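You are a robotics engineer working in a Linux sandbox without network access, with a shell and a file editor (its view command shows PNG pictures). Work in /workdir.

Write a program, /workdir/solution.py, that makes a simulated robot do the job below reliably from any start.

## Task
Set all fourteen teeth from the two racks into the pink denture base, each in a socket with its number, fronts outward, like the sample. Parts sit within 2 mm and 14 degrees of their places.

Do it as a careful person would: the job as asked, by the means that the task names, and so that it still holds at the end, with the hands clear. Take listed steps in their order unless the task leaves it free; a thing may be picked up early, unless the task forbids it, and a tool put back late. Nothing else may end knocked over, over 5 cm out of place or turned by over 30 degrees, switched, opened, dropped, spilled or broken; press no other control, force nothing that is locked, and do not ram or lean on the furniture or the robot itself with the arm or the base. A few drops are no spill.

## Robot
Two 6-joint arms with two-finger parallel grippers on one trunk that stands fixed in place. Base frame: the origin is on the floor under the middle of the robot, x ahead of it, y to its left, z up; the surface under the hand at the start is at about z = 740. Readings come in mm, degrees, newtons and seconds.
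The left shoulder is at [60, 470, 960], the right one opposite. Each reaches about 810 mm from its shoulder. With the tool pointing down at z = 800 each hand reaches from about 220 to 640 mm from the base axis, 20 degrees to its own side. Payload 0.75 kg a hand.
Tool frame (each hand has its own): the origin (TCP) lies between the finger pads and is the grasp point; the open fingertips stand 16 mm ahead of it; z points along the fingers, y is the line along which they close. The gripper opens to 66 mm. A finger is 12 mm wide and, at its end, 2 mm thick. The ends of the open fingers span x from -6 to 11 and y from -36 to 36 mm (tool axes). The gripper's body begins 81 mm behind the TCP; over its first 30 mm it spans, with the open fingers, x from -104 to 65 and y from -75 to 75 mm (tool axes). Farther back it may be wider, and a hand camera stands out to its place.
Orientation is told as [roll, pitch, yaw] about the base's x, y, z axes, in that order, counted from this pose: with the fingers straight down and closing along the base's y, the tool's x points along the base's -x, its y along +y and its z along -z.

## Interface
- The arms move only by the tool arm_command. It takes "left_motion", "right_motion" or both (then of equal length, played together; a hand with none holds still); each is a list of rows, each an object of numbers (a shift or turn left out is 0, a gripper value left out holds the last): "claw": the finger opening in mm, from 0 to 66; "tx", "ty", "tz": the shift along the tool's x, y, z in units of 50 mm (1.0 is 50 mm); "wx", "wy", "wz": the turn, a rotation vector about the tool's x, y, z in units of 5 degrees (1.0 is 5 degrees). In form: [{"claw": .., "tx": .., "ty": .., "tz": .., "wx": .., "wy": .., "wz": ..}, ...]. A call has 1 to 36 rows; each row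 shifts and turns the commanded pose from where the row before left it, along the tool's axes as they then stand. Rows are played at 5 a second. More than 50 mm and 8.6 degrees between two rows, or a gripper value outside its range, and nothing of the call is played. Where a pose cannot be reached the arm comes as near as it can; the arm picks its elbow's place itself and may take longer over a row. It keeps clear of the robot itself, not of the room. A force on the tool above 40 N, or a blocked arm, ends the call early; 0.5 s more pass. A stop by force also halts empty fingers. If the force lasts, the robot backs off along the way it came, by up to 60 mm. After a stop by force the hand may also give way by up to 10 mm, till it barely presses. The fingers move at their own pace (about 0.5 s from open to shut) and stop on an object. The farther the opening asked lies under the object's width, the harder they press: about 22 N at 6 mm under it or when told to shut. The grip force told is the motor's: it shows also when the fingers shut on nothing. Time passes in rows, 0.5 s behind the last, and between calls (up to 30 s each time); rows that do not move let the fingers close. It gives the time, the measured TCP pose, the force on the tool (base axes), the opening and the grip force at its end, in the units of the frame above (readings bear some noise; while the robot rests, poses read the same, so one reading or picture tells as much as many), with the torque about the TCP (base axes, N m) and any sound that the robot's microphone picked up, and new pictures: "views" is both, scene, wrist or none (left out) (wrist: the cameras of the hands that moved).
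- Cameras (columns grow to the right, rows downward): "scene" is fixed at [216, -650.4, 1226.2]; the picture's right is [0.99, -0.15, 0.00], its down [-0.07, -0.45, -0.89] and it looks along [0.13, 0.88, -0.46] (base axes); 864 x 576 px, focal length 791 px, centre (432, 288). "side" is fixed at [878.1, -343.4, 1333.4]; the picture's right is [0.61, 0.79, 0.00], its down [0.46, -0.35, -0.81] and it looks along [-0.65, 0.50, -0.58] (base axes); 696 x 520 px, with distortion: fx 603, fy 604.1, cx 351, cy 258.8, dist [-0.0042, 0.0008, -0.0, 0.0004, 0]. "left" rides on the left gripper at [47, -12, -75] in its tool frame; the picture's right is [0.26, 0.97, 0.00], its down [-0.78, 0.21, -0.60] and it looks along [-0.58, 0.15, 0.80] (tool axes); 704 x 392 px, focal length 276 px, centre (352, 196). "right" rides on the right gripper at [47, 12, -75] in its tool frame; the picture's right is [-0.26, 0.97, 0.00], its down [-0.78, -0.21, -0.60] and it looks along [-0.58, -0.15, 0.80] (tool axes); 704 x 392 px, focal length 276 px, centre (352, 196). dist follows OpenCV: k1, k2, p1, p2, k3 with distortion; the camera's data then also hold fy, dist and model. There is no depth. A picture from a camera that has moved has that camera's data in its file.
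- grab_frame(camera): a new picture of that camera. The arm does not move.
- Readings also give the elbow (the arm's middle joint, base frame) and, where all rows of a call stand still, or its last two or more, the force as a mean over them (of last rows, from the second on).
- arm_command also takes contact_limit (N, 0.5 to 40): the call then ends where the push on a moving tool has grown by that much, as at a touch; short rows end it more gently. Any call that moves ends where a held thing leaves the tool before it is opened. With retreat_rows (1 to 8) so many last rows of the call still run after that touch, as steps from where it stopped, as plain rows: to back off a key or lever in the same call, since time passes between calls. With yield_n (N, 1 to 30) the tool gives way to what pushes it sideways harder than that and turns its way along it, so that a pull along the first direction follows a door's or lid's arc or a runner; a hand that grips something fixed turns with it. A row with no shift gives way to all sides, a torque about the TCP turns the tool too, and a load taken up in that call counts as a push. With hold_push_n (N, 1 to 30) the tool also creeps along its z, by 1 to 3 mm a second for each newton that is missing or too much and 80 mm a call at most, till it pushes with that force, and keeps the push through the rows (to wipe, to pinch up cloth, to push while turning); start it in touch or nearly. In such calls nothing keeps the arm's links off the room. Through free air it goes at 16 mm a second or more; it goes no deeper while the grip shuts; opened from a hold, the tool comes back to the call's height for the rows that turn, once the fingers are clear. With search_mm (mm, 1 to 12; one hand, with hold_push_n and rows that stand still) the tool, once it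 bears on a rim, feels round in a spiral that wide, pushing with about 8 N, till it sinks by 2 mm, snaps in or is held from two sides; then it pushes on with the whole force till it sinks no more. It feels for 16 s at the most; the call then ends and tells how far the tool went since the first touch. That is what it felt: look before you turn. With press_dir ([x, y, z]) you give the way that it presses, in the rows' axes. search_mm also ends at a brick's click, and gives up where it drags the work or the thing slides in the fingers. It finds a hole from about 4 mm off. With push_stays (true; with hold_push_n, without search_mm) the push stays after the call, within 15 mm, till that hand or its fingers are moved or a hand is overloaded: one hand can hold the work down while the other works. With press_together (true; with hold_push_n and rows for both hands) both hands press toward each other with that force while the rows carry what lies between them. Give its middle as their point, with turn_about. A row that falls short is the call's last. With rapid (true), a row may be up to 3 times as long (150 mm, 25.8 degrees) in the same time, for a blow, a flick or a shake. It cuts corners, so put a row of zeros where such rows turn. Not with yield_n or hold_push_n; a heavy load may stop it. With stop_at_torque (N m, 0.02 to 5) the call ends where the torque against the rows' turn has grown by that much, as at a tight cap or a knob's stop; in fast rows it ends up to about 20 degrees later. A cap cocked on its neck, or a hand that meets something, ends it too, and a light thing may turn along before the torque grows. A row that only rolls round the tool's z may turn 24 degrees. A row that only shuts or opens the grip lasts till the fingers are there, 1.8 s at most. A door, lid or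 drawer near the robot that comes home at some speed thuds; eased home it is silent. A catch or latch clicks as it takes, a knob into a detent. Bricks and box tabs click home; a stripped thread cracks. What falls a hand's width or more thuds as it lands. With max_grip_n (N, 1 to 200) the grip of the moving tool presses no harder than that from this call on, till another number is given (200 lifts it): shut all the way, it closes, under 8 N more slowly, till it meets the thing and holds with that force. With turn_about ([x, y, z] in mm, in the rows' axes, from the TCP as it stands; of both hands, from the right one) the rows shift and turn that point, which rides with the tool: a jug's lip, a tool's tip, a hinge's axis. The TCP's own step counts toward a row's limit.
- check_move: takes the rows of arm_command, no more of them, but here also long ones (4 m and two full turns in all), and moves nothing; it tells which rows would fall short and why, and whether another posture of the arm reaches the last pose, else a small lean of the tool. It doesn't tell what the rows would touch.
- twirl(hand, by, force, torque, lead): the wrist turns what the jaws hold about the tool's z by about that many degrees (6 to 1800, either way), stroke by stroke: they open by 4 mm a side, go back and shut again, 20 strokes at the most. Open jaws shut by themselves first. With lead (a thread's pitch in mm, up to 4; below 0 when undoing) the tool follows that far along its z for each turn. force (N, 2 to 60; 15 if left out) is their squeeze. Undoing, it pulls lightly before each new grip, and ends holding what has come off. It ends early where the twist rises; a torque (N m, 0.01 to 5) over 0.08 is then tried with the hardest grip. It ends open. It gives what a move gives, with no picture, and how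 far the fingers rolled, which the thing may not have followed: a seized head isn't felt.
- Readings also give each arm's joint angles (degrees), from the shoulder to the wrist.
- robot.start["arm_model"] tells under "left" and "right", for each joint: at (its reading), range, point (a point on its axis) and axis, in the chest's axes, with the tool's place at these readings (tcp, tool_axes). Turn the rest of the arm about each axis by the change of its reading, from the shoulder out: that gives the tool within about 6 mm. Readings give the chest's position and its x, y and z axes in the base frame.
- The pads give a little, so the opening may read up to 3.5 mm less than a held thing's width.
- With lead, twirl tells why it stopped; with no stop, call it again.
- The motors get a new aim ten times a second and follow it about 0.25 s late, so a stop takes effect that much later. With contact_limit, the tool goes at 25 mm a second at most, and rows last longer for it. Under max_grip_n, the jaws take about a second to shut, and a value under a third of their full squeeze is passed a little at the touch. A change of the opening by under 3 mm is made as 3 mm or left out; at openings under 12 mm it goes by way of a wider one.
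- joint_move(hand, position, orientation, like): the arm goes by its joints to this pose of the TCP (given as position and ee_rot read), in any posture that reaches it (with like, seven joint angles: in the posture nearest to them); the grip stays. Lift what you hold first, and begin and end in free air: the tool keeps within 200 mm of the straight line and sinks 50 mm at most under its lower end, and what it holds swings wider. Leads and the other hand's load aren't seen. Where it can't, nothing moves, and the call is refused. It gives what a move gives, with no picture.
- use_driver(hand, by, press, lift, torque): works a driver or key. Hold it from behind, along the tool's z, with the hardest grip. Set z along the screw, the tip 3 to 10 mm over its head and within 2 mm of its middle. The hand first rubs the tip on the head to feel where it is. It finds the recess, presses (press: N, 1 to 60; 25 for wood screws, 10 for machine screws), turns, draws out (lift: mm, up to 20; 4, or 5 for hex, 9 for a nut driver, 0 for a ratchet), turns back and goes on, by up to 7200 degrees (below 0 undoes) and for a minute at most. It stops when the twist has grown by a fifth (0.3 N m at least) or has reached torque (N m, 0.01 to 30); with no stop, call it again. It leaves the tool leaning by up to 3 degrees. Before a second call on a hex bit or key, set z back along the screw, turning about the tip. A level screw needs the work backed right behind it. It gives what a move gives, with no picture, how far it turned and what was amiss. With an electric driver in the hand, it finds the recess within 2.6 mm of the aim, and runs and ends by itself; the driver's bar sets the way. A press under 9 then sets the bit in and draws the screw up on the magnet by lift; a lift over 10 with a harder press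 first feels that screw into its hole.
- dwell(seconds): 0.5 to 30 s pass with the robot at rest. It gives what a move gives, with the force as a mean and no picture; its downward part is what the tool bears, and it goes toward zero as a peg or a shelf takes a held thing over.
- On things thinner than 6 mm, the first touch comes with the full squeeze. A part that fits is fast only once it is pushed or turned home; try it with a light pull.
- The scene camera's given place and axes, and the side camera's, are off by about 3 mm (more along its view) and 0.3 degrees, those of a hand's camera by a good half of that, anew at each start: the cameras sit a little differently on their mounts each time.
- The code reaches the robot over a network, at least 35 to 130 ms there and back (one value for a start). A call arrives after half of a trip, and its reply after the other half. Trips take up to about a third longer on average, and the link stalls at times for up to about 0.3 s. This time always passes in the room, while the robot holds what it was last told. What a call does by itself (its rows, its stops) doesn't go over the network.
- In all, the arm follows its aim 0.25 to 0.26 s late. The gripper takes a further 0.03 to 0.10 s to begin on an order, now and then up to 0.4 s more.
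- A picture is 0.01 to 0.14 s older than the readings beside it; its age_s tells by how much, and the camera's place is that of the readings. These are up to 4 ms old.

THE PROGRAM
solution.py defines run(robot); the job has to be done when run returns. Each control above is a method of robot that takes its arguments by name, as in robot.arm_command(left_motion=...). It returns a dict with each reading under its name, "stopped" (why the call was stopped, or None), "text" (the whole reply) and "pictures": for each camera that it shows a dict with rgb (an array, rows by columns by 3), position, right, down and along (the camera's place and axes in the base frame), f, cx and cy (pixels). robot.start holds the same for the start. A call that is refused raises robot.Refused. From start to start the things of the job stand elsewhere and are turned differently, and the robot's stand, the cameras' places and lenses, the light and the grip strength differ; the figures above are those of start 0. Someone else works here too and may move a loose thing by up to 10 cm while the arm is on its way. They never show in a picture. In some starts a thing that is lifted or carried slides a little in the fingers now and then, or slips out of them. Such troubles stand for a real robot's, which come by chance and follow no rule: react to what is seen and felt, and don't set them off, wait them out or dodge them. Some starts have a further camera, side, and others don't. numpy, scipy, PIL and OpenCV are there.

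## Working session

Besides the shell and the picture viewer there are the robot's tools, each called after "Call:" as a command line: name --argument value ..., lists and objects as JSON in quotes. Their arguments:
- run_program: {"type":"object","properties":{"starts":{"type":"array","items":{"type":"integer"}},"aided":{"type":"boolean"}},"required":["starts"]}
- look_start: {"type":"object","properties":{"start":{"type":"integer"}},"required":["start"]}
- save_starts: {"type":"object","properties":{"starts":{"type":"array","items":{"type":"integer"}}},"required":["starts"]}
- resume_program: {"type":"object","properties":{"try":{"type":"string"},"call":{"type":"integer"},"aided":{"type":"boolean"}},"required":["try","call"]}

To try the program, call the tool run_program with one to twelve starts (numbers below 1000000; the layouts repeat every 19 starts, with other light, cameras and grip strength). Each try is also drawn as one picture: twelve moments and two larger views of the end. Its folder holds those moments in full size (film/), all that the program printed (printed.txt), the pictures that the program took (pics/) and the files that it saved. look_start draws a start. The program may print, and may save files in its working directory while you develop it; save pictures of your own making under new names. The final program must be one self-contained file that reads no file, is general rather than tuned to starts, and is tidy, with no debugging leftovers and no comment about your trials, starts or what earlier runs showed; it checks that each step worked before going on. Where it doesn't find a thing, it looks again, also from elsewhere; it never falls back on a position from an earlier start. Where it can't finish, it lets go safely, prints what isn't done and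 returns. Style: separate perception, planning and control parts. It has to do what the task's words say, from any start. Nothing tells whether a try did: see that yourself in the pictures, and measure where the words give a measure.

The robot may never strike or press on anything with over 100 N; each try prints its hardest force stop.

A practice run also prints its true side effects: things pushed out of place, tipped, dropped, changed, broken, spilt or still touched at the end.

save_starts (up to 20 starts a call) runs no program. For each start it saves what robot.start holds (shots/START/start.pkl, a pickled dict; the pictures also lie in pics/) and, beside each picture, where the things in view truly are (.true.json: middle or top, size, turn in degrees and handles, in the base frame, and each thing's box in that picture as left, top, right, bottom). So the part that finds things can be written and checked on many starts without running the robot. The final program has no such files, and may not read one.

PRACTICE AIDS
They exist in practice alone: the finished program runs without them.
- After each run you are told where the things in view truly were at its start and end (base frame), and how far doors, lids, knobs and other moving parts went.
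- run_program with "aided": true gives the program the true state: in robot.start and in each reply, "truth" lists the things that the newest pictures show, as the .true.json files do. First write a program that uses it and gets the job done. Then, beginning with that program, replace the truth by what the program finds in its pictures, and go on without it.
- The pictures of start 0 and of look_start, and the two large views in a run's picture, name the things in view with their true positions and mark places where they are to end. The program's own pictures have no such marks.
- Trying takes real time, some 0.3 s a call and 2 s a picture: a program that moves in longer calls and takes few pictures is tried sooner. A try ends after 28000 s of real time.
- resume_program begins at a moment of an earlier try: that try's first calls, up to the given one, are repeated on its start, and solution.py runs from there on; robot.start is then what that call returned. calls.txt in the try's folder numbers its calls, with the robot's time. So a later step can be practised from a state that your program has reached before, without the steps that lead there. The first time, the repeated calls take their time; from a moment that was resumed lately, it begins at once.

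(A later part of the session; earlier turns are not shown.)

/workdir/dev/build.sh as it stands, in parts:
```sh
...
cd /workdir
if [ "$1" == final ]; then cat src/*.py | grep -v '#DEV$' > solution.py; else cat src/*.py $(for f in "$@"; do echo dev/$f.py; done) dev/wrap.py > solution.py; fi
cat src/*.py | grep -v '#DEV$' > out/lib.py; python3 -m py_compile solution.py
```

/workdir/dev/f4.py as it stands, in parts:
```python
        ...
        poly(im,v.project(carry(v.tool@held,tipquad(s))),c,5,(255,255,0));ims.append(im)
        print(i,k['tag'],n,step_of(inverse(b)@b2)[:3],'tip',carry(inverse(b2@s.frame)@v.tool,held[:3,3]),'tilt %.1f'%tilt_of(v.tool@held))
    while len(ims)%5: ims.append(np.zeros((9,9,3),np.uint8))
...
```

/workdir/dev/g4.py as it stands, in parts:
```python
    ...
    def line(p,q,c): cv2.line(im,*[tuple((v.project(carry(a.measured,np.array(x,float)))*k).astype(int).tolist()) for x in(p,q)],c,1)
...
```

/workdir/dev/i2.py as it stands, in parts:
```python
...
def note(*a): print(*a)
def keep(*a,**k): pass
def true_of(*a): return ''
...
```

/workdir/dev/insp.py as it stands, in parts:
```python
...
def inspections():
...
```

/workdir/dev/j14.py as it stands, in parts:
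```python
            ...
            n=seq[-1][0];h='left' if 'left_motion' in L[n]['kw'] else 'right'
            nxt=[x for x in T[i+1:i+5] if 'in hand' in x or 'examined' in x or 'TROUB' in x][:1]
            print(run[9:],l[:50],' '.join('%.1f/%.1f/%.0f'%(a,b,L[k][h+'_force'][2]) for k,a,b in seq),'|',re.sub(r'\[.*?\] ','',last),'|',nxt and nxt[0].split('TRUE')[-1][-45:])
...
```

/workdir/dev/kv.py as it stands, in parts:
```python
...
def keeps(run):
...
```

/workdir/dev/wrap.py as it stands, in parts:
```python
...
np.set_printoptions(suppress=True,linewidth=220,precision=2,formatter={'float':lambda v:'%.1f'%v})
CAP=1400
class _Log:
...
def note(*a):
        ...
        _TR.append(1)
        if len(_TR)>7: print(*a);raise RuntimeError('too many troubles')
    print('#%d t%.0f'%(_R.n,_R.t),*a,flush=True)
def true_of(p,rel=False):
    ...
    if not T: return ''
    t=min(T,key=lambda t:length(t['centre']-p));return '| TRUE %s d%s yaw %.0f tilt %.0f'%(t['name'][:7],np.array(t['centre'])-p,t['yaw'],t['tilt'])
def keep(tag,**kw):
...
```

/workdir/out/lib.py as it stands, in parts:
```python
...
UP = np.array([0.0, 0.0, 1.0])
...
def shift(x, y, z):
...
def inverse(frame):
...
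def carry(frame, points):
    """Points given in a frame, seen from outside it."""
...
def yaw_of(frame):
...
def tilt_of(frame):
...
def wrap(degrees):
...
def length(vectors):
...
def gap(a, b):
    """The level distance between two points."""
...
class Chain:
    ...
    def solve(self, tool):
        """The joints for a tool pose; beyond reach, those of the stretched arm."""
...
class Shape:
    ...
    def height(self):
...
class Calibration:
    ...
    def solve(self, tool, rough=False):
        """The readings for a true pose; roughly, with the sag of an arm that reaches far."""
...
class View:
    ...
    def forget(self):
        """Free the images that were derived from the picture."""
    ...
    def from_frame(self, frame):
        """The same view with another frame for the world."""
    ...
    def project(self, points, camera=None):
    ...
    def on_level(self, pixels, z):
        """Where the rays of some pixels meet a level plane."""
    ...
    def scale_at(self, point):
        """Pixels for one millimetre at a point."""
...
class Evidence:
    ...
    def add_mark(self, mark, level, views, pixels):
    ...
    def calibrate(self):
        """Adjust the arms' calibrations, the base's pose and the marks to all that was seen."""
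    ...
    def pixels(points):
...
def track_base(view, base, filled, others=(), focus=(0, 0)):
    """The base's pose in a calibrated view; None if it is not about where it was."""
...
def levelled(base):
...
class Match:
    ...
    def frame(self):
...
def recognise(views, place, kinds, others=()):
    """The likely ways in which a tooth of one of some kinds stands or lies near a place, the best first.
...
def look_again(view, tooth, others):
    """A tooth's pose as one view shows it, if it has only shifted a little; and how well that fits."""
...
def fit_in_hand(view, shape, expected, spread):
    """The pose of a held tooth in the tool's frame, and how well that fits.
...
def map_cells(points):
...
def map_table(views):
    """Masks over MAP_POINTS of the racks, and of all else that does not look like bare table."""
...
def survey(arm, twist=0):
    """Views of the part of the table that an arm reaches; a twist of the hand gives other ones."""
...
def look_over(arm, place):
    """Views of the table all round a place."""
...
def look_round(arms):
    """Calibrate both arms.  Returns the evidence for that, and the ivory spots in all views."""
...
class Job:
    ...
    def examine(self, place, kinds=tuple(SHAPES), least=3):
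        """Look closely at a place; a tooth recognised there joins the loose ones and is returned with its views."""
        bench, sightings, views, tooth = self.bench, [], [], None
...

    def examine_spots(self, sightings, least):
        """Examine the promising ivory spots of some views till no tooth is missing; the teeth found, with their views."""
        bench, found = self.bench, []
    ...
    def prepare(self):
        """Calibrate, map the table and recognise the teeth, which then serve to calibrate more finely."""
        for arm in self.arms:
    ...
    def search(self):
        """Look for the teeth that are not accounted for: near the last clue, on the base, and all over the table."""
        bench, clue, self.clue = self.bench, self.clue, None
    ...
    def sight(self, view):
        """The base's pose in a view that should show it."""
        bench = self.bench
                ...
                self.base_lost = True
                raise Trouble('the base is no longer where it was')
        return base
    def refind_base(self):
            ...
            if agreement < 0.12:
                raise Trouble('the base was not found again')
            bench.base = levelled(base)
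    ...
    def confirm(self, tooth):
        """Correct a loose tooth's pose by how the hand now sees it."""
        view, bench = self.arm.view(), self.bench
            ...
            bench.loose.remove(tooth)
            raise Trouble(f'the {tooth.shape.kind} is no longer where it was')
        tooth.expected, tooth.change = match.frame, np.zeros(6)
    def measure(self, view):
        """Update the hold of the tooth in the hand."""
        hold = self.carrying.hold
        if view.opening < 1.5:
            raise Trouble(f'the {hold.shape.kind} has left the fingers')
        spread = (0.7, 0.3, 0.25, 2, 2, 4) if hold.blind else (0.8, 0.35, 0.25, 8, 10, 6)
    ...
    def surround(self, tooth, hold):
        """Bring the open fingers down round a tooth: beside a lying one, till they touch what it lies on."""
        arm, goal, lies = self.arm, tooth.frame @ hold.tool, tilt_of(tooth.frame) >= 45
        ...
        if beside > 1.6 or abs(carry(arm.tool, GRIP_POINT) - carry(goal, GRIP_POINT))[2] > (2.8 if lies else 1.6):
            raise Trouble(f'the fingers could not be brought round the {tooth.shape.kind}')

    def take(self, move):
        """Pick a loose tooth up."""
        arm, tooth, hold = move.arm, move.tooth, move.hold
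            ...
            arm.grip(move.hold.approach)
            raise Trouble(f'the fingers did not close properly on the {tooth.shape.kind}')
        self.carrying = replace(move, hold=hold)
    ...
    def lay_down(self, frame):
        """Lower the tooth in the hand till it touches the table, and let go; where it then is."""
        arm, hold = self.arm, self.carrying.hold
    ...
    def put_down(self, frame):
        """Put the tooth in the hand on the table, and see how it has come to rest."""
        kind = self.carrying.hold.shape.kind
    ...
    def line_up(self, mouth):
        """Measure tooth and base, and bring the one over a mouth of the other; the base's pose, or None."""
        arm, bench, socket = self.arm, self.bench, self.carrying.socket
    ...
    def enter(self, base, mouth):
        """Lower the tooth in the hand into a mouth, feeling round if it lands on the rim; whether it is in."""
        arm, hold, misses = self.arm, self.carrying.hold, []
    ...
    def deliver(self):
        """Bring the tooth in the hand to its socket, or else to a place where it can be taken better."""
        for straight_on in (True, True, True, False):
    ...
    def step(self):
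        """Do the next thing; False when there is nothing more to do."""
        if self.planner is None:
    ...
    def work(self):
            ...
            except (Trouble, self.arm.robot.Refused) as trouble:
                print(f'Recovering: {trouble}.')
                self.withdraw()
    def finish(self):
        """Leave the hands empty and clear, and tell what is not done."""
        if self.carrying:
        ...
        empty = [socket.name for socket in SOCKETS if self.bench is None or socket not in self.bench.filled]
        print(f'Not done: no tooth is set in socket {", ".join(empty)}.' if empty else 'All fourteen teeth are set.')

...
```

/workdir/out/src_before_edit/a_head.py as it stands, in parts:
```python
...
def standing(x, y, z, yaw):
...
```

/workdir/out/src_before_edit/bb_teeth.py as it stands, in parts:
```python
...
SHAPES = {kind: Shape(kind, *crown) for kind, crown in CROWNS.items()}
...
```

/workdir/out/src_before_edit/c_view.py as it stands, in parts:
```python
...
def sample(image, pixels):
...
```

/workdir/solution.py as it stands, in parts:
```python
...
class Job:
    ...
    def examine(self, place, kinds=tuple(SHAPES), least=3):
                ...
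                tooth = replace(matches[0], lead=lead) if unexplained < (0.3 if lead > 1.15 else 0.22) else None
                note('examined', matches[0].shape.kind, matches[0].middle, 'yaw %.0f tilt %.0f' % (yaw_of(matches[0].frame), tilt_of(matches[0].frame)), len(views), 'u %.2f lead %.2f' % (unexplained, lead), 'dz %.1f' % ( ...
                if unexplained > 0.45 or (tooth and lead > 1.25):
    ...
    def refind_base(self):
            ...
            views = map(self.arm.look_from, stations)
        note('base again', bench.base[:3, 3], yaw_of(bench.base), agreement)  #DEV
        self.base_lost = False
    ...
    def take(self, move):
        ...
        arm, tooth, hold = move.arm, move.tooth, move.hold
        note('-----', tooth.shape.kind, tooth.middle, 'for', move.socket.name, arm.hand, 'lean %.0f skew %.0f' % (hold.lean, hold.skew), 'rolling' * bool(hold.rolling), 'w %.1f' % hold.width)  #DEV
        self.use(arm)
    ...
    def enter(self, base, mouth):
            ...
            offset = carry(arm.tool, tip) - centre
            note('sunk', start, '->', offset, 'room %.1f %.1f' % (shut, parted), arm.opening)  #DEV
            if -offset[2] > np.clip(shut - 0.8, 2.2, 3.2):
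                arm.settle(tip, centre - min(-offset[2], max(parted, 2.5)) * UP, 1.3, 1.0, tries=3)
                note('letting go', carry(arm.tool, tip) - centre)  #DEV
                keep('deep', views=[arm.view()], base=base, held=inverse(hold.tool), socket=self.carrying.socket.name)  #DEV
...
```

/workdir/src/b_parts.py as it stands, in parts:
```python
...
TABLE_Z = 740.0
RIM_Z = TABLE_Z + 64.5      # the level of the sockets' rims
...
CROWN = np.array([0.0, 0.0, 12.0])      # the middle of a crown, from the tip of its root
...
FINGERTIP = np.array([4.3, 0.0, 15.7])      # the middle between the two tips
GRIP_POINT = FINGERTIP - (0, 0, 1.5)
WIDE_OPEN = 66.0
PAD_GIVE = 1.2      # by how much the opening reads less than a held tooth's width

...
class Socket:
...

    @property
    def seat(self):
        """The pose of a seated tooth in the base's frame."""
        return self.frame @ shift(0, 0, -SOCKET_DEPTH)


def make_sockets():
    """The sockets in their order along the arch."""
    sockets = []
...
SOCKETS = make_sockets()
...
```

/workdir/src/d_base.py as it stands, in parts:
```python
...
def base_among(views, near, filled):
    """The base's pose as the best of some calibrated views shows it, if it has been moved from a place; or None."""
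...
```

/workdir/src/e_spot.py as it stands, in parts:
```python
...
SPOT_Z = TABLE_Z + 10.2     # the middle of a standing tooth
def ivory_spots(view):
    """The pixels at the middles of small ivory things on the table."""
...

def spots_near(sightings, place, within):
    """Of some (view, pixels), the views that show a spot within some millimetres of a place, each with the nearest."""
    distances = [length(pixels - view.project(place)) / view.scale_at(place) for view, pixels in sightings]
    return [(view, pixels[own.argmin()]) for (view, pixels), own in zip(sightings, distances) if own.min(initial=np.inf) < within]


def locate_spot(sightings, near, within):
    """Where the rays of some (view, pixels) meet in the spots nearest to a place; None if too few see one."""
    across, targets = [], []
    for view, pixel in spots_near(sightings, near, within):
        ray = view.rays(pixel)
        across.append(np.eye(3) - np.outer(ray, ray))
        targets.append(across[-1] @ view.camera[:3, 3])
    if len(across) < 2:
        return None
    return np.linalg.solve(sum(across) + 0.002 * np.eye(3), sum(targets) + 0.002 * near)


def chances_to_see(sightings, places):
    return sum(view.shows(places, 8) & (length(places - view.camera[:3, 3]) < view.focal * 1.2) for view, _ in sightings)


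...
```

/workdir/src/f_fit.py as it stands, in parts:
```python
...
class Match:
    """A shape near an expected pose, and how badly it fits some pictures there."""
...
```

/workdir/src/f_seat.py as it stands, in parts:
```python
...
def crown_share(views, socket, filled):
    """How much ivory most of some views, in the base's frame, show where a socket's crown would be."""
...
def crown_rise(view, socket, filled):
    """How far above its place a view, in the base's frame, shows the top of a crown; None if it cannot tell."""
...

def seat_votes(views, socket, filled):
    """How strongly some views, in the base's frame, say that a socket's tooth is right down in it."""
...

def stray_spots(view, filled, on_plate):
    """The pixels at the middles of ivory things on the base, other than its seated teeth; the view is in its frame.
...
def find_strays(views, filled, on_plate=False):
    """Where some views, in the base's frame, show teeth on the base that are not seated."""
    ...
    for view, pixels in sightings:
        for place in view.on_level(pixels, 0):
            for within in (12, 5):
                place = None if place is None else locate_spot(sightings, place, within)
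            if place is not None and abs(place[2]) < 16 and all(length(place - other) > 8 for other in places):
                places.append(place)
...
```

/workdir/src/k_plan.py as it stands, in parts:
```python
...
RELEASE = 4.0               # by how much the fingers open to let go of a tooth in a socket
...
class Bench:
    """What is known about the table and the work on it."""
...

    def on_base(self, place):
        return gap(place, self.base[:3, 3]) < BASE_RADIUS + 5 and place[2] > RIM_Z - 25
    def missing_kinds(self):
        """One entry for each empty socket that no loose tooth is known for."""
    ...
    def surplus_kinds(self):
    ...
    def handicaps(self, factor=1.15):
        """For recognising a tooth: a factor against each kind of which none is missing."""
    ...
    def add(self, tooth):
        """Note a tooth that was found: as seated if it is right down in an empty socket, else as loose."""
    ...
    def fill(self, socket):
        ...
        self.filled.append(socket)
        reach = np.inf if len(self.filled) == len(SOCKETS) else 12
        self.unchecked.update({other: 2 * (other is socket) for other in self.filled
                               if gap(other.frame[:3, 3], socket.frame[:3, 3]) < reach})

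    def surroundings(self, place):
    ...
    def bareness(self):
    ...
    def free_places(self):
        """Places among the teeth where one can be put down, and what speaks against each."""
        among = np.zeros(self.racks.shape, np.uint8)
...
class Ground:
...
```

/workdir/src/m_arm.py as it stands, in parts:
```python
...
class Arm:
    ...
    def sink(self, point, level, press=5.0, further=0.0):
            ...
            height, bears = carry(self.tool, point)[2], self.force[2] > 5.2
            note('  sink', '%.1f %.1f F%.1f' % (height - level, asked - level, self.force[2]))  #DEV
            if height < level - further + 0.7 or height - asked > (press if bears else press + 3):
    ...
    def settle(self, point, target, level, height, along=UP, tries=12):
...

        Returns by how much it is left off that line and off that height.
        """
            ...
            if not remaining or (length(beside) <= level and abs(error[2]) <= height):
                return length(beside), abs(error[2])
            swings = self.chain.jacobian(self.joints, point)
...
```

```bash
cd /workdir; python3 - <<'EOF'
def sub(path, *pairs):
    s=open(path).read()
    for a,b in pairs:
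        assert s.count(a)==1,(path,a,s.count(a))
        s=s.replace(a,b)
    open(path,'w').write(s)
def between(path,a,b,new):
    s=open(path).read();i=s.index(a);j=s.index(b,i) if b else len(s);open(path,'w').write(s[:i]+new+s[j:])
between('src/e_spot.py','def spots_near','def chances_to_see','''def spots_near(sightings, place, within):
    """Of some (view, pixels), the views that show a spot within some millimetres of a place, each with the nearest."""
    distances = [length(pixels - view.project(place)) / view.scale_at(place) for view, pixels in sightings]
    return {view: pixels[own.argmin()] for (view, pixels), own in zip(sightings, distances)
            if own.min(initial=np.inf) < within}


def locate_spot(sightings, place):
    """Where the rays of some (view, pixels) meet in a spot near a place, and the views that show it; if two do."""
    for within in (14, 8, 5):
        spots = spots_near(sightings, place, within)
        if len(spots) < 2:
            return None, []
        rays = [view.rays(pixel) for view, pixel in spots.items()]
        across = [np.eye(3) - np.outer(ray, ray) for ray in rays]
        place = np.linalg.solve(sum(across) + 0.002 * np.eye(3),
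                                sum(own @ view.camera[:3, 3] for own, view in zip(across, spots)) + 0.002 * place)
    return place, list(spots)


''')
between('src/f_seat.py','def seat_votes','def stray_spots','''def doubtful_seats(views, filled, votes_needed):
    """The sockets in which some views, in the base's frame, show no crown; or, where votes are needed, none right down."""
    def votes(socket):
        rises = [crown_rise(view, socket, filled) for view in views]
        return sum(1 if -0.5 <= rise <= 2 else -1.5 for rise in rises if rise is not None)

    note('seats', len(views), [(s.name, '%.2f' % crown_share(views, s, filled), votes(s)) for s in filled if s in votes_needed or crown_share(views, s, filled) < 0.6])  #DEV
    return [socket for socket in filled if crown_share(views, socket, filled) < 0.45
            or (socket in votes_needed and votes(socket) < votes_needed[socket])]


''')
sub('src/f_seat.py',('''        for place in view.on_level(pixels, 0):
            for within in (12, 5):
                place = None if place is None else locate_spot(sightings, place, within)
''','''        for guess in view.on_level(pixels, 0):
            place, _ = locate_spot(sightings, guess)
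'''))
EOF
cat > src/p_job.py <<'EOF'
# ======================================================================================
# Control: looking for the teeth and checking the base
# ======================================================================================

class Scout:
    """Uses the arms' cameras to keep what is known about the bench up to date."""

    def __init__(self, robot):
        self.arms = [Arm(robot, hand) for hand in ('left', 'right')]
        self.arm = self.arms[0]     # the arm at work; the other is parked
        self.bench = None
        self.decoys = []            # ivory spots that proved not to be teeth
        self.clue = None            # the place where a tooth has just gone missing
        self.searches = 0           # in a row, without finding a tooth
        self.base_lost = False

    def use(self, arm):
        if arm is not self.arm:
            self.arm.park()
        self.arm = arm

    def use_nearest(self, place):
        """Take the arm nearest to a place, unless the one at work holds a tooth or is nearly as near."""
        if self.arm.claw:
            self.use(min(self.arms, key=lambda arm: gap(arm.chain.shoulder, place) - 25 * (arm is self.arm)))

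    # ---- The loose teeth

    def close_views(self, place, least):
        """Look at a place from one side after another, yielding the ivory spot there and the views that show it."""
        sightings, known = [], 1
        for joints in islice(viewpoints(self.arm, place, Ground(self.bench), 40), 9):
            view = self.arm.look_from(joints, 40)
            sightings.append((view, ivory_spots(view)))
            if len(sightings) >= 3 + 2 * len(spots_near(sightings, place, 14)):
                return
            spot, views = locate_spot(sightings, place)
            if len(views) > known and (len(views) >= least or len(sightings) >= least + 2):
                known = len(views)
                yield spot, views

    def examine(self, place, least=3, handicap=1.15):
        """Look closely at a place; a tooth recognised there joins the loose ones and is returned with its views."""
        bench, tooth, views = self.bench, None, []
        self.use_nearest(place)
        self.decoys.append(place)
        for spot, views in self.close_views(place, least):
            match, unexplained = recognise(views, spot, bench.handicaps(handicap), bench.surroundings(spot))
            tooth = match if unexplained < 0.4 else None
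            note('examined', match.shape.kind, match.middle, 'yaw %.0f tilt %.0f' % (yaw_of(match.frame), tilt_of(match.frame)), len(views), 'u %.2f lead %.2f' % (unexplained, match.lead), 'dz %.1f' % (spot[2] - SPOT_Z), true_of(match.middle))  #DEV
            if unexplained > 0.5 or (unexplained < 0.3 and match.lead > 1.25) or len(views) >= 6:
                break
        keep('examine', views=views, place=place, tooth=tooth)  #DEV
        if not views: note('nothing at', place)  #DEV
        for view in views:
            view.forget()
        if tooth:
            self.decoys.pop()
            self.searches = 0
            bench.add(tooth)
        return tooth, views

    def examine_spots(self, sightings, least):
        """Examine the promising ivory spots of some views till no tooth is missing; the teeth found, with their views."""
        bench, found = self.bench, []
        places = bench.promising_spots(sightings, least)
        while places := [place for place in places if bench.missing_kinds() and all(
                gap(place, other) > 11 for other in self.decoys + [tooth.middle for tooth in bench.loose])]:
            distances = [gap(place, self.arm.tool[:3, 3]) for place in places[:len(bench.missing_kinds())]]
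            found.append(self.examine(places.pop(int(np.argmin(distances)))))
        return [(tooth, views) for tooth, views in found if tooth]

    def review(self):
        """Where more teeth of a kind are known than there can be, look at them all again; the least sure gives way."""
        bench = self.bench
        for kind in bench.surplus_kinds():
            for tooth in bench.on_table(kind):
                bench.loose.remove(tooth)
                self.examine(tooth.middle, 5, 1.0)
        for kind in bench.surplus_kinds():
            for tooth in sorted(bench.on_table(kind), key=lambda tooth: (not tooth.lies, tooth.lead))[:1]:
                bench.loose.remove(tooth)
                self.examine(tooth.middle, 5, 1.5)

    def take_stock(self):
        """Calibrate, map the table and recognise the teeth, which then serve to calibrate more finely."""
        for arm in self.arms:
            arm.jump(arm.parked)
        evidence, sightings = look_round(self.arms)
        bench = self.bench = Bench(evidence.base, *map_table([view for view, _ in sightings]))
        bench.places = [bench.base[:3, 3], *evidence.marks[bench.bareness()[map_cells(evidence.marks)] > 8]]
        note('base', evidence.base[:3, 3], yaw_of(evidence.base), len(bench.places))  #DEV
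        found = [(tooth, views) for tooth, views in self.examine_spots(sightings, 0.1) if tilt_of(tooth.frame) < 10]
        for tooth, views in found:
            evidence.add_mark(tooth.middle, (TABLE_Z + tooth.shape.height / 2, 0.1), views,
                              [view.project(tooth.middle) + offset for view, offset in zip(views, tooth.offsets)])
        evidence.calibrate()
        bench.base = evidence.base
        for (tooth, _), mark in zip(found[::-1], evidence.marks[::-1]):
            tooth.expected = shift(*mark - tooth.middle) @ tooth.expected
        self.clue = bench.base[:3, 3]
        note('base', evidence.base[:3, 3], yaw_of(evidence.base), 'missing', bench.missing_kinds())  #DEV
        keep('bench', racks=bench.racks, things=bench.things, base=evidence.base)  #DEV

    def search(self):
        """Look for the teeth that are not accounted for: near the last clue, on the base, and all over the table."""
        bench, clue, self.clue = self.bench, self.clue, None
        note('search', clue, bench.missing_kinds())  #DEV
        self.decoys = self.decoys * (self.searches == 0)
        self.searches += 1
        twist, least = (0, 100, -100)[self.searches % 3], 0.5 - 0.4 * self.searches
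        if clue is not None:
            self.use_nearest(clue)
            self.examine_spots([(view, ivory_spots(view)) for view in look_over(self.arm, clue)], least)
        if bench.missing_kinds():
            self.sort_out(list(islice(self.base_views(), 5)))
        for arm in sorted(self.arms, key=lambda arm: arm is not self.arm):
            if bench.missing_kinds():
                self.use(arm)
                self.examine_spots([(view, ivory_spots(view)) for view in survey(arm, twist)], least)
        self.review()

    def confirm(self, tooth):
        """Correct a loose tooth's pose by how the hand now sees it."""
        view, bench = self.arm.view(), self.bench
        match, unexplained = look_again(view, tooth, bench.surroundings(tooth.middle))
        note('confirm', 'u %.2f' % unexplained, match.change)  #DEV
        keep('confirm', views=[view], tooth=match)  #DEV
        if unexplained > (0.6 if bench.on_base(tooth.middle) else 0.38):
            bench.loose.remove(tooth)
            raise Trouble(f'the {tooth.shape.kind} is no longer where it was')
        tooth.expected, tooth.change = match.frame, np.zeros(6)

    # ---- The base

    def sight(self, view, others=(), focus=(0, 0)):
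        """The base's pose in a view that should show it."""
        base = track_base(view, self.bench.base, self.bench.filled, others, focus)
        if base is None:
            self.base_lost = True
            raise Trouble('the base is no longer where it was')
        self.bench.base = levelled(base)
        return base

    def refind_base(self):
        """Look for the base round its last place, then all over the table."""
        bench, place = self.bench, self.bench.base[:3, 3]
        self.use_nearest(place)
        for look in (partial(look_over, place=place), survey):
            base = base_among(look(self.arm), place, bench.filled)
            if base is not None:
                bench.base, self.base_lost = levelled(base), False
                note('base again', bench.base[:3, 3], yaw_of(bench.base))  #DEV
                return
        raise Trouble('the base was not found again')

    def base_views(self):
        """Views of the base, in its own frame, from one side after another."""
        self.use_nearest(self.bench.base[:3, 3])
        for joints in viewpoints(self.arm, self.bench.base[:3, 3], Ground(self.bench), WIDE_OPEN, 125, 0.36):
            view = self.arm.look_from(joints)
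            yield view.from_frame(self.sight(view))

    def inspect(self):
        """Look at the base till all on it is seen to be in order, or else sort out what is not."""
        bench, views = self.bench, []
        for view in islice(self.base_views(), 6):
            views.append(view)
            if len(views) >= (4 if bench.complete else 2) and not (
                    doubtful_seats(views, bench.filled, bench.unchecked) or find_strays(views, bench.filled)):
                break
        else:
            self.sort_out(views)
            self.clue = bench.base[:3, 3]
        keep('inspect', views=views, bases=[view.tool @ view.calibration.mount @ inverse(view.camera) for view in views], filled=[socket.name for socket in bench.filled])  #DEV
        note('inspected', true_of(carry(bench.base @ bench.filled[-1].seat, (0, 0, 8))) if bench.filled else '')  #DEV
        bench.unchecked = {}

    def sort_out(self, views):
        """Find out from some views, in the base's frame, which teeth on it are not seated and how they lie."""
        bench = self.bench
        bench.loose = [tooth for tooth in bench.loose if not bench.on_base(tooth.middle)]
        suspects = doubtful_seats(views, bench.filled, dict.fromkeys(bench.unchecked, 0))
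        if not suspects and not bench.missing_kinds():
            strays = find_strays(views, bench.filled)
            suspects = [socket for socket in bench.filled if any(gap(place, socket.frame[:3, 3]) < 8 for place in strays)]
        for socket, share in [(socket, crown_share(views, socket, bench.filled)) for socket in suspects]:
            note('SUSPECT', socket.name, share)  #DEV
            bench.filled.remove(socket)
            if share > 0.45 and not self.recognise_on_base(views, carry(socket.seat, CROWN)) and share > 0.6:
                bench.filled.append(socket)
        for on_plate in (False, True):
            for place in find_strays(views, bench.filled, on_plate):
                known = any(length(carry(bench.base, place) - tooth.middle) < 8 for tooth in bench.loose)
                if not known and (bench.missing_kinds() or not on_plate):
                    self.recognise_on_base(views, place)

    def recognise_on_base(self, views, place):
        """Note the tooth that some views show at a place, both in the base's frame; whether there is one."""
        bench, place = self.bench, carry(self.bench.base, place)
        views = [view.from_frame(inverse(bench.base)) for view in views]
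        tooth, unexplained = recognise(views, place, bench.handicaps(1.5), bench.surroundings(place))
        note('STRAY', tooth.shape.kind, tooth.middle, 'yaw %.0f tilt %.0f' % (yaw_of(tooth.frame), tilt_of(tooth.frame)), 'u %.2f lead %.2f' % (unexplained, tooth.lead), true_of(tooth.middle))  #DEV
        if unexplained < 0.5:
            bench.add(tooth)
        return unexplained < 0.5


# ======================================================================================
# Control: the job
# ======================================================================================

class Job(Scout):
    """Sets the teeth one by one, checking each step and recovering from what goes wrong."""

    MOST_STEPS = 200
    MOST_SEARCHES = 3       # in a row, without finding a tooth
    MOST_TROUBLES = 8       # in a row

    def __init__(self, robot):
        super().__init__(robot)
        self.planner = None
        self.carrying = None        # the move of the tooth in the hand, with its hold as measured

    # ---- Taking a tooth

    def surround(self, tooth, hold):
        """Bring the open fingers down round a tooth: beside a lying one, till they touch what it lies on."""
        arm, goal = self.arm, carry(tooth.frame @ hold.tool, GRIP_POINT)
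        above = 5 * tooth.lies * arm.slope(GRIP_POINT)
        arm.glide(shift(*above) @ tooth.frame @ hold.tool, 5)
        if tooth.lies:
            beside = arm.settle(GRIP_POINT, goal + above, 0.6, 1.5, arm.slope(GRIP_POINT))
            arm.sink(GRIP_POINT, goal[2] - 0.5, 3)
        else:
            beside = arm.settle(GRIP_POINT, goal, 0.6, 0.7)
        note('settled', carry(arm.tool, GRIP_POINT) - goal)  #DEV
        if beside > 1.6 or abs(carry(arm.tool, GRIP_POINT) - goal)[2] > (3.6 if tooth.lies else 1.6):
            raise Trouble(f'the fingers could not be brought round the {tooth.shape.kind}')

    def take(self, move):
        """Pick a loose tooth up."""
        arm, tooth, hold = move.arm, move.tooth, move.hold
        note('-----', tooth.shape.kind, tooth.middle, 'for', move.socket.name, arm.hand, 'lean %.0f skew %.0f' % (hold.lean, hold.skew), 'rolling' * bool(hold.rolling), 'w %.1f' % hold.width)  #DEV
        self.use(arm)
        self.bench.failures.append(tooth.frame @ hold.tool)
        arm.travel(arm.calibration.solve(shift(0, 0, 45) @ tooth.frame @ hold.tool), opening=hold.approach)
        arm.glide(shift(0, 0, 16) @ tooth.frame @ hold.tool, 12, look=True)
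        self.confirm(tooth)
        self.surround(tooth, hold)
        self.confirm(tooth)
        tool = inverse(tooth.frame) @ arm.tool
        self.bench.loose.remove(tooth)
        arm.grip()
        hold = gripped(tooth.shape, tool, arm.opening)
        note('gripped', arm.opening, '%.1f %.1f' % (hold.width - PAD_GIVE, move.hold.width - PAD_GIVE))  #DEV
        if abs(arm.opening + PAD_GIVE - hold.width) > 2.2:
            raise Trouble(f'the fingers did not close properly on the {tooth.shape.kind}')
        self.carrying = replace(move, hold=hold)
        self.bench.failures.pop()
        arm.rise(30, look=True)
        self.measure(arm.view())

    def measure(self, view):
        """Update the hold of the tooth in the hand."""
        hold = self.carrying.hold
        if view.opening < EMPTY:
            raise Trouble(f'the {hold.shape.kind} has left the fingers')
        spread = (0.7, 0.3, 0.25, 2, 2, 4) if hold.blind else (0.8, 0.35, 0.25, 8, 10, 6)
        match, unexplained = fit_in_hand(view, hold.shape, inverse(hold.tool), spread)
        note('in hand', 'u %.2f' % unexplained, match.change, 'tip', match.frame[:3, 3] - match.expected[:3, 3], 'w', view.opening, 'tilt %.0f' % tilt_of(view.tool @ match.frame), true_of(carry(view.tool @ match.frame, (0, 0, hold.shape.height / 2)), True))  #DEV
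        keep('hand', views=[view], tooth=match)  #DEV
        if unexplained < 0.4:
            self.carrying.hold = Hold(hold.shape, inverse(match.frame), view.opening + PAD_GIVE)

    # ---- Putting it down

    def lay_down(self, frame):
        """Lower the tooth in the hand till it touches the table, and let go; where it then is."""
        arm, hold = self.arm, self.carrying.hold
        note('put down', frame[:3, 3], 'yaw %.0f tilt %.0f' % (yaw_of(frame), tilt_of(frame)))  #DEV
        surface = carry(frame, hold.shape.surface)
        foot = carry(inverse(frame @ hold.tool), surface[surface[:, 2].argmin()])
        arm.travel(arm.calibration.solve(shift(0, 0, 45) @ frame @ hold.tool))
        arm.glide(shift(0, 0, 5) @ frame @ hold.tool, 12)
        arm.sink(foot, surface[:, 2].min() - 0.5, press=1, further=2.5)
        arm.rest()
        place = carry(arm.tool @ inverse(hold.tool), (0, 0, 10))
        note('down', carry(arm.tool, foot), 'tilt %.1f' % tilt_of(arm.tool @ inverse(hold.tool)))  #DEV
        self.carrying = None
        arm.release(10)
        arm.rise(40)
        return place

    def put_down(self, frame):
        """Put the tooth in the hand on the table, and see how it has come to rest."""
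        place = self.lay_down(frame)
        tooth, _ = self.examine(place)
        self.clue = None if tooth else place

    # ---- Setting it in

    def line_up(self, mouth):
        """Measure tooth and base, and bring the one over a mouth of the other; the base's pose, or None."""
        arm, bench, socket = self.arm, self.bench, self.carrying.socket
        joints = base_lookout(arm, arm.calibration.solve(bench.base @ mouth @ self.carrying.hold.tool)[5], bench)
        if joints is None:
            return None
        view = arm.look_from(joints)
        self.measure(view)
        base, hold = self.sight(view), self.carrying.hold
        note('free', '%.2f' % crown_share([view.from_frame(base)], socket, bench.filled))  #DEV
        if crown_share([view.from_frame(base)], socket, bench.filled) > 0.6:
            bench.unchecked[socket] = 0
            return None
        if strain([arm], shift(0, 0, 15) @ base @ mouth @ hold.tool)[0] == np.inf:
            return None
        arm.travel(arm.calibration.solve(shift(0, 0, 24) @ base @ mouth @ hold.tool))
        arm.glide(shift(0, 0, 14) @ base @ mouth @ hold.tool, look=True)
        view = arm.view()
        base = self.sight(view, [(hold.shape, inverse(base) @ arm.tool @ inverse(hold.tool))], socket.frame[:3, 3])
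        keep('hover', views=[view], base=base, held=inverse(hold.tool), socket=socket.name)  #DEV
        return base

    def enter(self, base, mouth):
        """Lower the tooth in the hand into a mouth, feeling round if it lands on the rim; whether it is in."""
        arm, hold, misses = self.arm, self.carrying.hold, []
        tip, centre = inverse(hold.tool)[:3, 3], (base @ mouth)[:3, 3]
        shut, parted = room_to_sink(hold, mouth, self.bench.filled)
        arm.settle(tip, centre + 14 * UP, 0.9, 3)
        opening = arm.opening
        while len(misses) < 4 and abs(arm.opening - opening) < 1:
            above = next_aim(misses) + 4.5 * arm.slope(tip) - 0.4 * (arm.slope(tip) - UP)
            arm.glide(shift(*above) @ base @ mouth @ hold.tool, 4)
            arm.settle(tip, centre + above, 0.35, 2.3, arm.slope(tip))
            start = carry(arm.tool, tip) - centre  #DEV
            arm.sink(tip, centre[2] - np.clip(shut + 0.5, 3, 6))
            offset = carry(arm.tool, tip) - centre
            note('sunk', start, '->', offset, 'room %.1f %.1f' % (shut, parted), arm.opening)  #DEV
            if -offset[2] > np.clip(shut - 1, 2.2, 3.4):
                arm.settle(tip, centre - min(-offset[2], max(parted - 0.5, 2.8)) * UP, 1.3, 1.0, tries=3)
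                note('letting go', carry(arm.tool, tip) - centre)  #DEV
                keep('deep', views=[arm.view()], base=base, held=inverse(hold.tool), socket=self.carrying.socket.name)  #DEV
                return True
            misses.append(offset)
        arm.rise(25)
        return False

    def set_in(self, mouth):
        """Try to set the tooth in the hand into a mouth of its socket."""
        move = self.carrying
        base = self.line_up(mouth)
        move.patience -= 1 if base is None else 2
        if base is not None:
            self.bench.unchecked[move.socket] = 0
            if self.enter(base, mouth):
                self.carrying = None
                self.bench.fill(move.socket)
                self.arm.release(RELEASE)
                self.arm.rise(26, 7)

    def deliver(self):
        """Bring the tooth in the hand to its socket, or else to a place where it can be taken better."""
        mouth, rest = self.planner.destination(self.carrying)
        if mouth is None:
            self.put_down(rest)
        else:
            self.set_in(mouth)

    # ---- The whole

    def withdraw(self):
        """Bring the arms back into free air.  Fingers that are not known to carry a tooth open first."""
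        arm = self.arm
        self.clue = carry(arm.tool, FINGERTIP)
        if arm.opening < EMPTY:
            self.carrying = None
        with suppress(Trouble, arm.robot.Refused):
            arm.rest(0 if self.carrying else arm.claw or arm.opening + 8)
        for arm in self.arms:
            with suppress(Trouble, arm.robot.Refused):
                if carry(arm.tool, FINGERTIP)[2] < TRAVEL_Z + 20:
                    arm.rise(40)
            with suppress(Trouble, arm.robot.Refused):
                arm.park()

    def step(self):
        """Do the next thing; False when there is nothing more to do."""
        bench = self.bench
        if self.planner is None:
            self.take_stock()
            self.planner = Planner(self.arms, self.bench)
            self.review()
        elif self.base_lost:
            self.refind_base()
        elif self.carrying:
            self.deliver()
        elif bench.unchecked:
            self.inspect()
        elif bench.complete:
            return False
        elif self.clue is not None and bench.missing_kinds():
            self.search()
        elif bench.loose and (move := self.planner.next_move()):
            self.clue = None
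            self.take(move)
        elif self.searches < self.MOST_SEARCHES:
            bench.loose = []
            self.search()
        else:
            return False
        return True

    def work(self):
        troubles = 0
        for _ in range(self.MOST_STEPS):
            try:
                if troubles >= self.MOST_TROUBLES or not self.step():
                    break
                troubles = 0
            except (Trouble, self.arm.robot.Refused) as trouble:
                note('TROUBLE', trouble)  #DEV
                print(f'Recovering: {trouble}.')
                troubles += 1
                self.withdraw()

    def finish(self):
        """Leave the hands empty and clear, and tell what is not done."""
        if self.carrying:
            with suppress(Trouble, self.arm.robot.Refused):
                self.lay_down(self.carrying.tooth.frame)
        self.withdraw()
        done = [socket for socket in self.bench.filled if socket not in self.bench.unchecked] if self.bench else []
        rest = ', '.join(socket.name for socket in SOCKETS if socket not in done)
        print(f'Not done: no tooth is seen to be set in socket {rest}.' if rest else 'All fourteen teeth are set.')


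def run(robot):
    job = Job(robot)
    job.work()
    job.finish()
EOF
python3 - <<'EOF'
def sub(path, *pairs):
    s=open(path).read()
    for a,b in pairs:
        assert s.count(a)==1,(path,a,s.count(a))
        s=s.replace(a,b)
    open(path,'w').write(s)
sub('src/k_plan.py',('''    def on_base(self, place):''','''    @property
    def complete(self):
        return len(self.filled) == len(SOCKETS)

    def on_table(self, kind):
        return [tooth for tooth in self.loose if tooth.shape.kind == kind and not self.on_base(tooth.middle)]

    def on_base(self, place):'''),
('''        reach = np.inf if len(self.filled) == len(SOCKETS) else 12
        self.unchecked.update({other: 2 * (other is socket) for other in self.filled
                               if gap(other.frame[:3, 3], socket.frame[:3, 3]) < reach})''','''        self.unchecked.update({other: 2 * (other is socket) for other in self.filled
                               if self.complete or gap(other.frame[:3, 3], socket.frame[:3, 3]) < 12})'''))
sub('src/b_parts.py',('''PAD_GIVE = 1.2 ''','''EMPTY = 1.5         # shut fingers that read less than this hold nothing
PAD_GIVE = 1.2 '''))
sub('src/m_arm.py',('''        Returns by how much it is left off that line and off that height.''','''        Returns by how much it is left off that line.'''),('return length(beside), abs(error[2])','return length(beside)'))
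sub('dev/wrap.py',('CAP=1400','CAP=2400'),('len(_TR)>7','len(_TR)>10'))
EOF
dev/build.sh; cat dev/i2.py; cat dev/lib.py
```

```text
# smoke test: replay pictures of an old run, ignoring call types
exec(open('/workdir/dev/kv.py').read())
import resource
src=''.join(open('/workdir/src/'+f).read() for f in sorted(__import__('os').listdir('/workdir/src')))
exec(src)
def note(*a): print(*a)
def keep(*a,**k): pass
def true_of(*a): return ''
class Replay:
    Refused=KeyError
    def __init__(s,L): s.L=L;s.start=L[0];s.n=0
    def __getattr__(s,name):
        def call(**kw):
            s.n+=1;assert s.L[s.n]['call']==name,(s.n,name,s.L[s.n]['call']);return s.L[s.n]
        return call
L=load(sys.argv[1]);R=Replay(L);J=Job(R);t=time.time()
try: J.prepare()
except AssertionError as e: print(e)
print(time.time()-t,resource.getrusage(0).ru_maxrss/1000)
exec(open('/workdir/out/lib.py').read())
import pickle,sys,time
np.set_printoptions(suppress=True,linewidth=220,precision=2,formatter={'float':lambda v:'%.2f'%v})
def load(run):
    L=[]
    with open(f'/workdir/runs/{run}/log.pkl','rb') as f:
        while 1:
            try: L.append(pickle.load(f))
            except EOFError: return L
class Pic(dict):
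    def __getitem__(s,k):
        v=dict.__getitem__(s,k);return cv2.imdecode(v,1) if k=='rgb' and v.ndim<3 else v
_load=load
def load(run):
    L=_load(run)
    for r in L: r['pictures']={c:Pic(p) for c,p in r['pictures'].items()}
    return L
def save(im,name='a',k=1): cv2.imwrite(f'/workdir/out/{name}.png',cv2.resize(np.ascontiguousarray(im),None,fx=k,fy=k,interpolation=cv2.INTER_CUBIC)[...,::-1] if im.ndim==3 else im)
def tile(ims,cols):
    h=max(i.shape[0] for i in ims);w=max(i.shape[1] for i in ims);W=np.zeros((h*((len(ims)+cols-1)//cols),w*cols,3),np.uint8)
    for k,i in enumerate(ims): W[k//cols*h:k//cols*h+i.shape[0],k%cols*w:k%cols*w+i.shape[1]]=i
    return W
class Fake:
    def __init__(s,start): s.start=start
```

```bash
cd /workdir; export OMP_NUM_THREADS=1; sed -i 's/J.prepare()/J.take_stock()/' dev/i2.py; timeout 500 python3 dev/i2.py 013_start7 2>&1 | tail -45 | cut -c1-170 > out/i2.txt &
cat > dev/k1.py <<'EOF'
exec(open('/workdir/dev/kv.py').read())
S={s.name:s for s in SOCKETS}
src=open('/workdir/src/d_base.py').read();exec(src)
LOG=[]
def note(*a): LOG.append(a)
for run in sys.argv[1:]:
    L,K,ch=keeps(run);filled=[];lost=0;lk=[]
    for k in K:
        if k['tag']=='inspect': filled=[S[n] for n in k['filled']]
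        if k['tag']=='hover':
            v=k['v'][0]();so=S[k['socket']];f=[s for s in filled if s is not so]
            b=track_base(v,levelled(k['base']),f,[(SHAPES[so.kind],inverse(k['base'])@v.tool@k['held'])],so.frame[:3,3])
            lk.append(LOG[-1][1]+('!' if b is None else ''))
    print(run,lk)
EOF
timeout 500 python3 dev/k1.py 013_start1 013_start2 013_start4 013_start6 013_start7 013_start12; wait; cat out/i2.txt
```

```text
013_start1 ['0.87 0.49', '0.87 0.62']
013_start2 ['0.90 0.52', '0.88 0.46', '0.90 0.56', '0.92 0.62', '0.88 0.72', '0.87 0.40', '0.92 0.39', '0.92 0.45', '0.88 0.30', '0.91 0.45', '0.91 0.23', '0.91 0.21', '0.91 0.37', '0.81 0.31', '0.81 0.23', '0.90 0.10', '0.86 0.27']
013_start4 ['0.85 0.26', '0.89 0.33', '0.91 0.58', '0.91 0.62', '0.91 0.50', '0.90 0.70', '0.84 0.76', '0.92 0.28', '0.91 0.43', '0.87 0.74', '0.90 0.54', '0.87 0.43', '0.85 0.37']
013_start6 ['0.88 0.59', '0.87 0.75', '0.90 0.54', '0.86 0.47', '0.90 0.57', '0.92 0.45', '0.91 0.53', '0.91 0.32', '0.90 0.10', '0.88 0.48', '0.89 0.29', '0.92 0.24', '0.86 0.28', '0.90 0.31']
013_start7 ['0.89 0.63', '0.85 0.48', '0.86 0.56', '0.88 0.50', '0.85 0.44', '0.81 0.34', '0.92 0.42', '0.92 0.37', '0.92 0.30', '0.86 0.41', '0.89 0.29', '0.91 0.20', '0.91 0.25', '0.89 0.31']
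013_start12 ['0.88 0.78', '0.90 0.59', '0.90 0.44', '0.89 0.67', '0.90 0.41', '0.87 0.27', '0.89 0.24', '0.86 0.50']
circle left 0.80 [376.43 37.11 802.27]
circle left 0.84 [376.98 37.65 803.56]
circle left 0.74 [374.20 44.26 796.62]
circle left 0.81 [383.85 46.81 809.93]
circle left 0.85 [390.64 46.98 812.68]
circle left 0.80 [385.48 40.46 810.67]
circle left 0.68 [378.81 40.15 804.88]
circle left 0.77 [374.25 49.17 800.43]
circle right 0.71 [386.94 63.29 803.73]
circle right 0.79 [385.87 63.23 803.70]
circle right 0.33 [385.94 62.14 798.80]
circle right 0.77 [383.80 64.77 806.45]
circle right 0.72 [381.93 66.62 807.27]
circle right 0.83 [382.87 65.96 807.12]
circle right 0.78 [385.92 64.02 804.21]
circle right 0.49 [384.68 60.07 801.60]
rims [4.66 3.36 2.76 2.05 2.87 3.50 2.58 2.90 2.82 1.96 2.70 2.58 4.21 3.25 4.67] marks 13
base [377.98 56.37 804.50] 8.384089800042533 12
examined premolar [382.68 347.39 747.11] yaw 1 tilt 0 3 u 0.09 lead 2.30 dz -1.6 
examined canine [459.20 353.71 748.15] yaw -25 tilt 0 3 u 0.08 lead 1.65 dz -2.3 
examined central incisor [366.45 203.26 748.30] yaw 111 tilt 0 3 u 0.11 lead 1.55 dz -1.2 
examined molar [405.25 142.03 747.48] yaw 128 tilt 0 3 u 0.11 lead 1.63 dz -1.5 
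examined lateral incisor [495.37 115.71 748.21] yaw 16 tilt 0 3 u 0.09 lead 2.33 dz -0.7 
examined molar [482.23 76.54 747.97] yaw 136 tilt 0 3 u 0.10 lead 1.76 dz -0.5 
examined premolar [483.88 -59.84 747.56] yaw 115 tilt 0 3 u 0.10 lead 2.29 dz -1.2 
examined premolar [463.80 -124.72 747.88] yaw 47 tilt 0 3 u 0.10 lead 1.95 dz -1.2 
examined central incisor [357.19 -163.60 747.76] yaw -134 tilt 0 3 u 0.09 lead 1.55 dz -2.0 
examined lateral incisor [348.03 -115.36 746.93] yaw -111 tilt 0 3 u 0.09 lead 2.02 dz -2.7 
examined canine [308.35 -115.41 747.34] yaw -95 tilt 0 3 u 0.08 lead 2.22 dz -2.3 
examined premolar [357.33 -71.83 746.93] yaw 88 tilt 0 3 u 0.10 lead 2.21 dz -1.9 
examined molar [270.23 26.57 747.22] yaw 161 tilt 0 3 u 0.11 lead 1.63 dz -1.6 
examined molar [617.79 214.67 749.15] yaw 124 tilt 0 3 u 0.09 lead 1.90 dz 0.4 
base [377.44 56.44 804.50] 8.371307062463691 missing []
76.56941604614258 380.308
```

```bash
cd /workdir; export OMP_NUM_THREADS=1; grep circle runs/013_start7/out.txt | awk '{printf "%s ", $5}'; echo
cat > dev/k2.py <<'EOF'
exec(open('/workdir/dev/insp.py').read())
import random;random.seed(int(sys.argv[1]));t0=time.time()
B=standing(0,0,RIM_Z,0)
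for run,f,V,seated,astray in inspections():
    if len(V)<4 : continue
    d=doubtful_seats(V,f,dict.fromkeys(f,0));print(run,V[0].n,len(V),len(f),'doubt',[(s.name,s in seated) for s in d],'strays',find_strays(V,f),'astray',astray)
    W=[v.from_frame(inverse(B)) for v in V]
    for s in d+random.sample(f,min(len(f),2)):
        b=Bench(B,None,None);b.filled=[x for x in f if x is not s];b.loose=[Match(SHAPES[x.kind],shift(500,0,740),np.eye(4),(1,)*6) for x in SOCKETS if x not in f]
        p=carry(B@s.seat,CROWN);t=time.time();m,u=recognise(W,p,b.handicaps(1.5),b.surroundings(p));b.add(m)
        print('   ',s.name,s in seated,m.shape.kind,'u %.2f'%u,carry(inverse(B@s.seat)@m.frame,CROWN)-CROWN,'tilt %.0f'%tilt_of(m.frame),'OK' if s in b.filled else 'LOOSE','%.0fs'%(time.time()-t),flush=True)
    if time.time()-t0>400: break
EOF
timeout 560 python3 dev/k2.py 1
```

```text
0.10 0.83 0.21 0.79 0.84 0.78 0.69 0.77 0.72 0.76 0.33 0.78 0.69 0.83 0.80 0.49 
013_start1 265 5 2 doubt [] strays [] astray []
    2 right True lateral incisor u 0.24 [0.11 0.30 0.47] tilt 2 OK 30s
    3 right True canine u 0.29 [-0.29 0.16 0.69] tilt 4 OK 31s
013_start2 431 5 11 doubt [('2 left', True), ('4 left', False)] strays [array([-8.38, 10.08, -3.21])] astray [('premolar', array([-8.93, 10.26, -5.50]), 84), ('premolar', array([-22.91, -2.00, 1.50]), 14)]
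    2 left True lateral incisor u 0.34 [-1.07 -1.73 1.48] tilt 15 LOOSE 28s
    4 left False premolar u 0.50 [-2.66 -0.98 -4.12] tilt 88 LOOSE 30s
    5 left False premolar u 0.23 [-2.21 0.93 1.74] tilt 24 LOOSE 32s
    3 right True canine u 0.18 [-0.02 0.05 0.20] tilt 10 OK 30s
013_start2 593 5 13 doubt [('2 left', True), ('7 right', False)] strays [] astray [('molar', array([24.59, 17.21, 3.50]), 58)]
    2 left True lateral incisor u 0.29 [-0.67 0.42 0.96] tilt 14 OK 26s
    7 right False central incisor u 0.39 [1.90 -1.52 1.58] tilt 14 LOOSE 45s
    1 left True central incisor u 0.26 [-0.33 0.48 1.55] tilt 5 OK 27s
    7 right False central incisor u 0.39 [1.90 -1.52 1.58] tilt 14 LOOSE 40s
013_start2 621 5 14 doubt [('7 right', False)] strays [array([27.50, 23.69, -1.76])] astray [('molar', array([25.07, 23.27, 3.50]), 81)]
    7 right False premolar u 0.67 [0.57 0.91 -2.92] tilt 111 LOOSE 15s
    1 left True central incisor u 0.19 [0.03 0.09 1.41] tilt 2 OK 31s
    4 left True premolar u 0.37 [1.91 0.58 -0.36] tilt 82 LOOSE 29s
013_start4 185 5 1 doubt [('7 left', False)] strays [] astray [('molar', array([-25.40, 16.64, 3.50]), 17)]
    7 left False premolar u 0.28 [0.39 1.34 3.72] tilt 17 LOOSE 39s
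    7 left False premolar u 0.28 [0.39 1.34 3.72] tilt 17 LOOSE 41s
```

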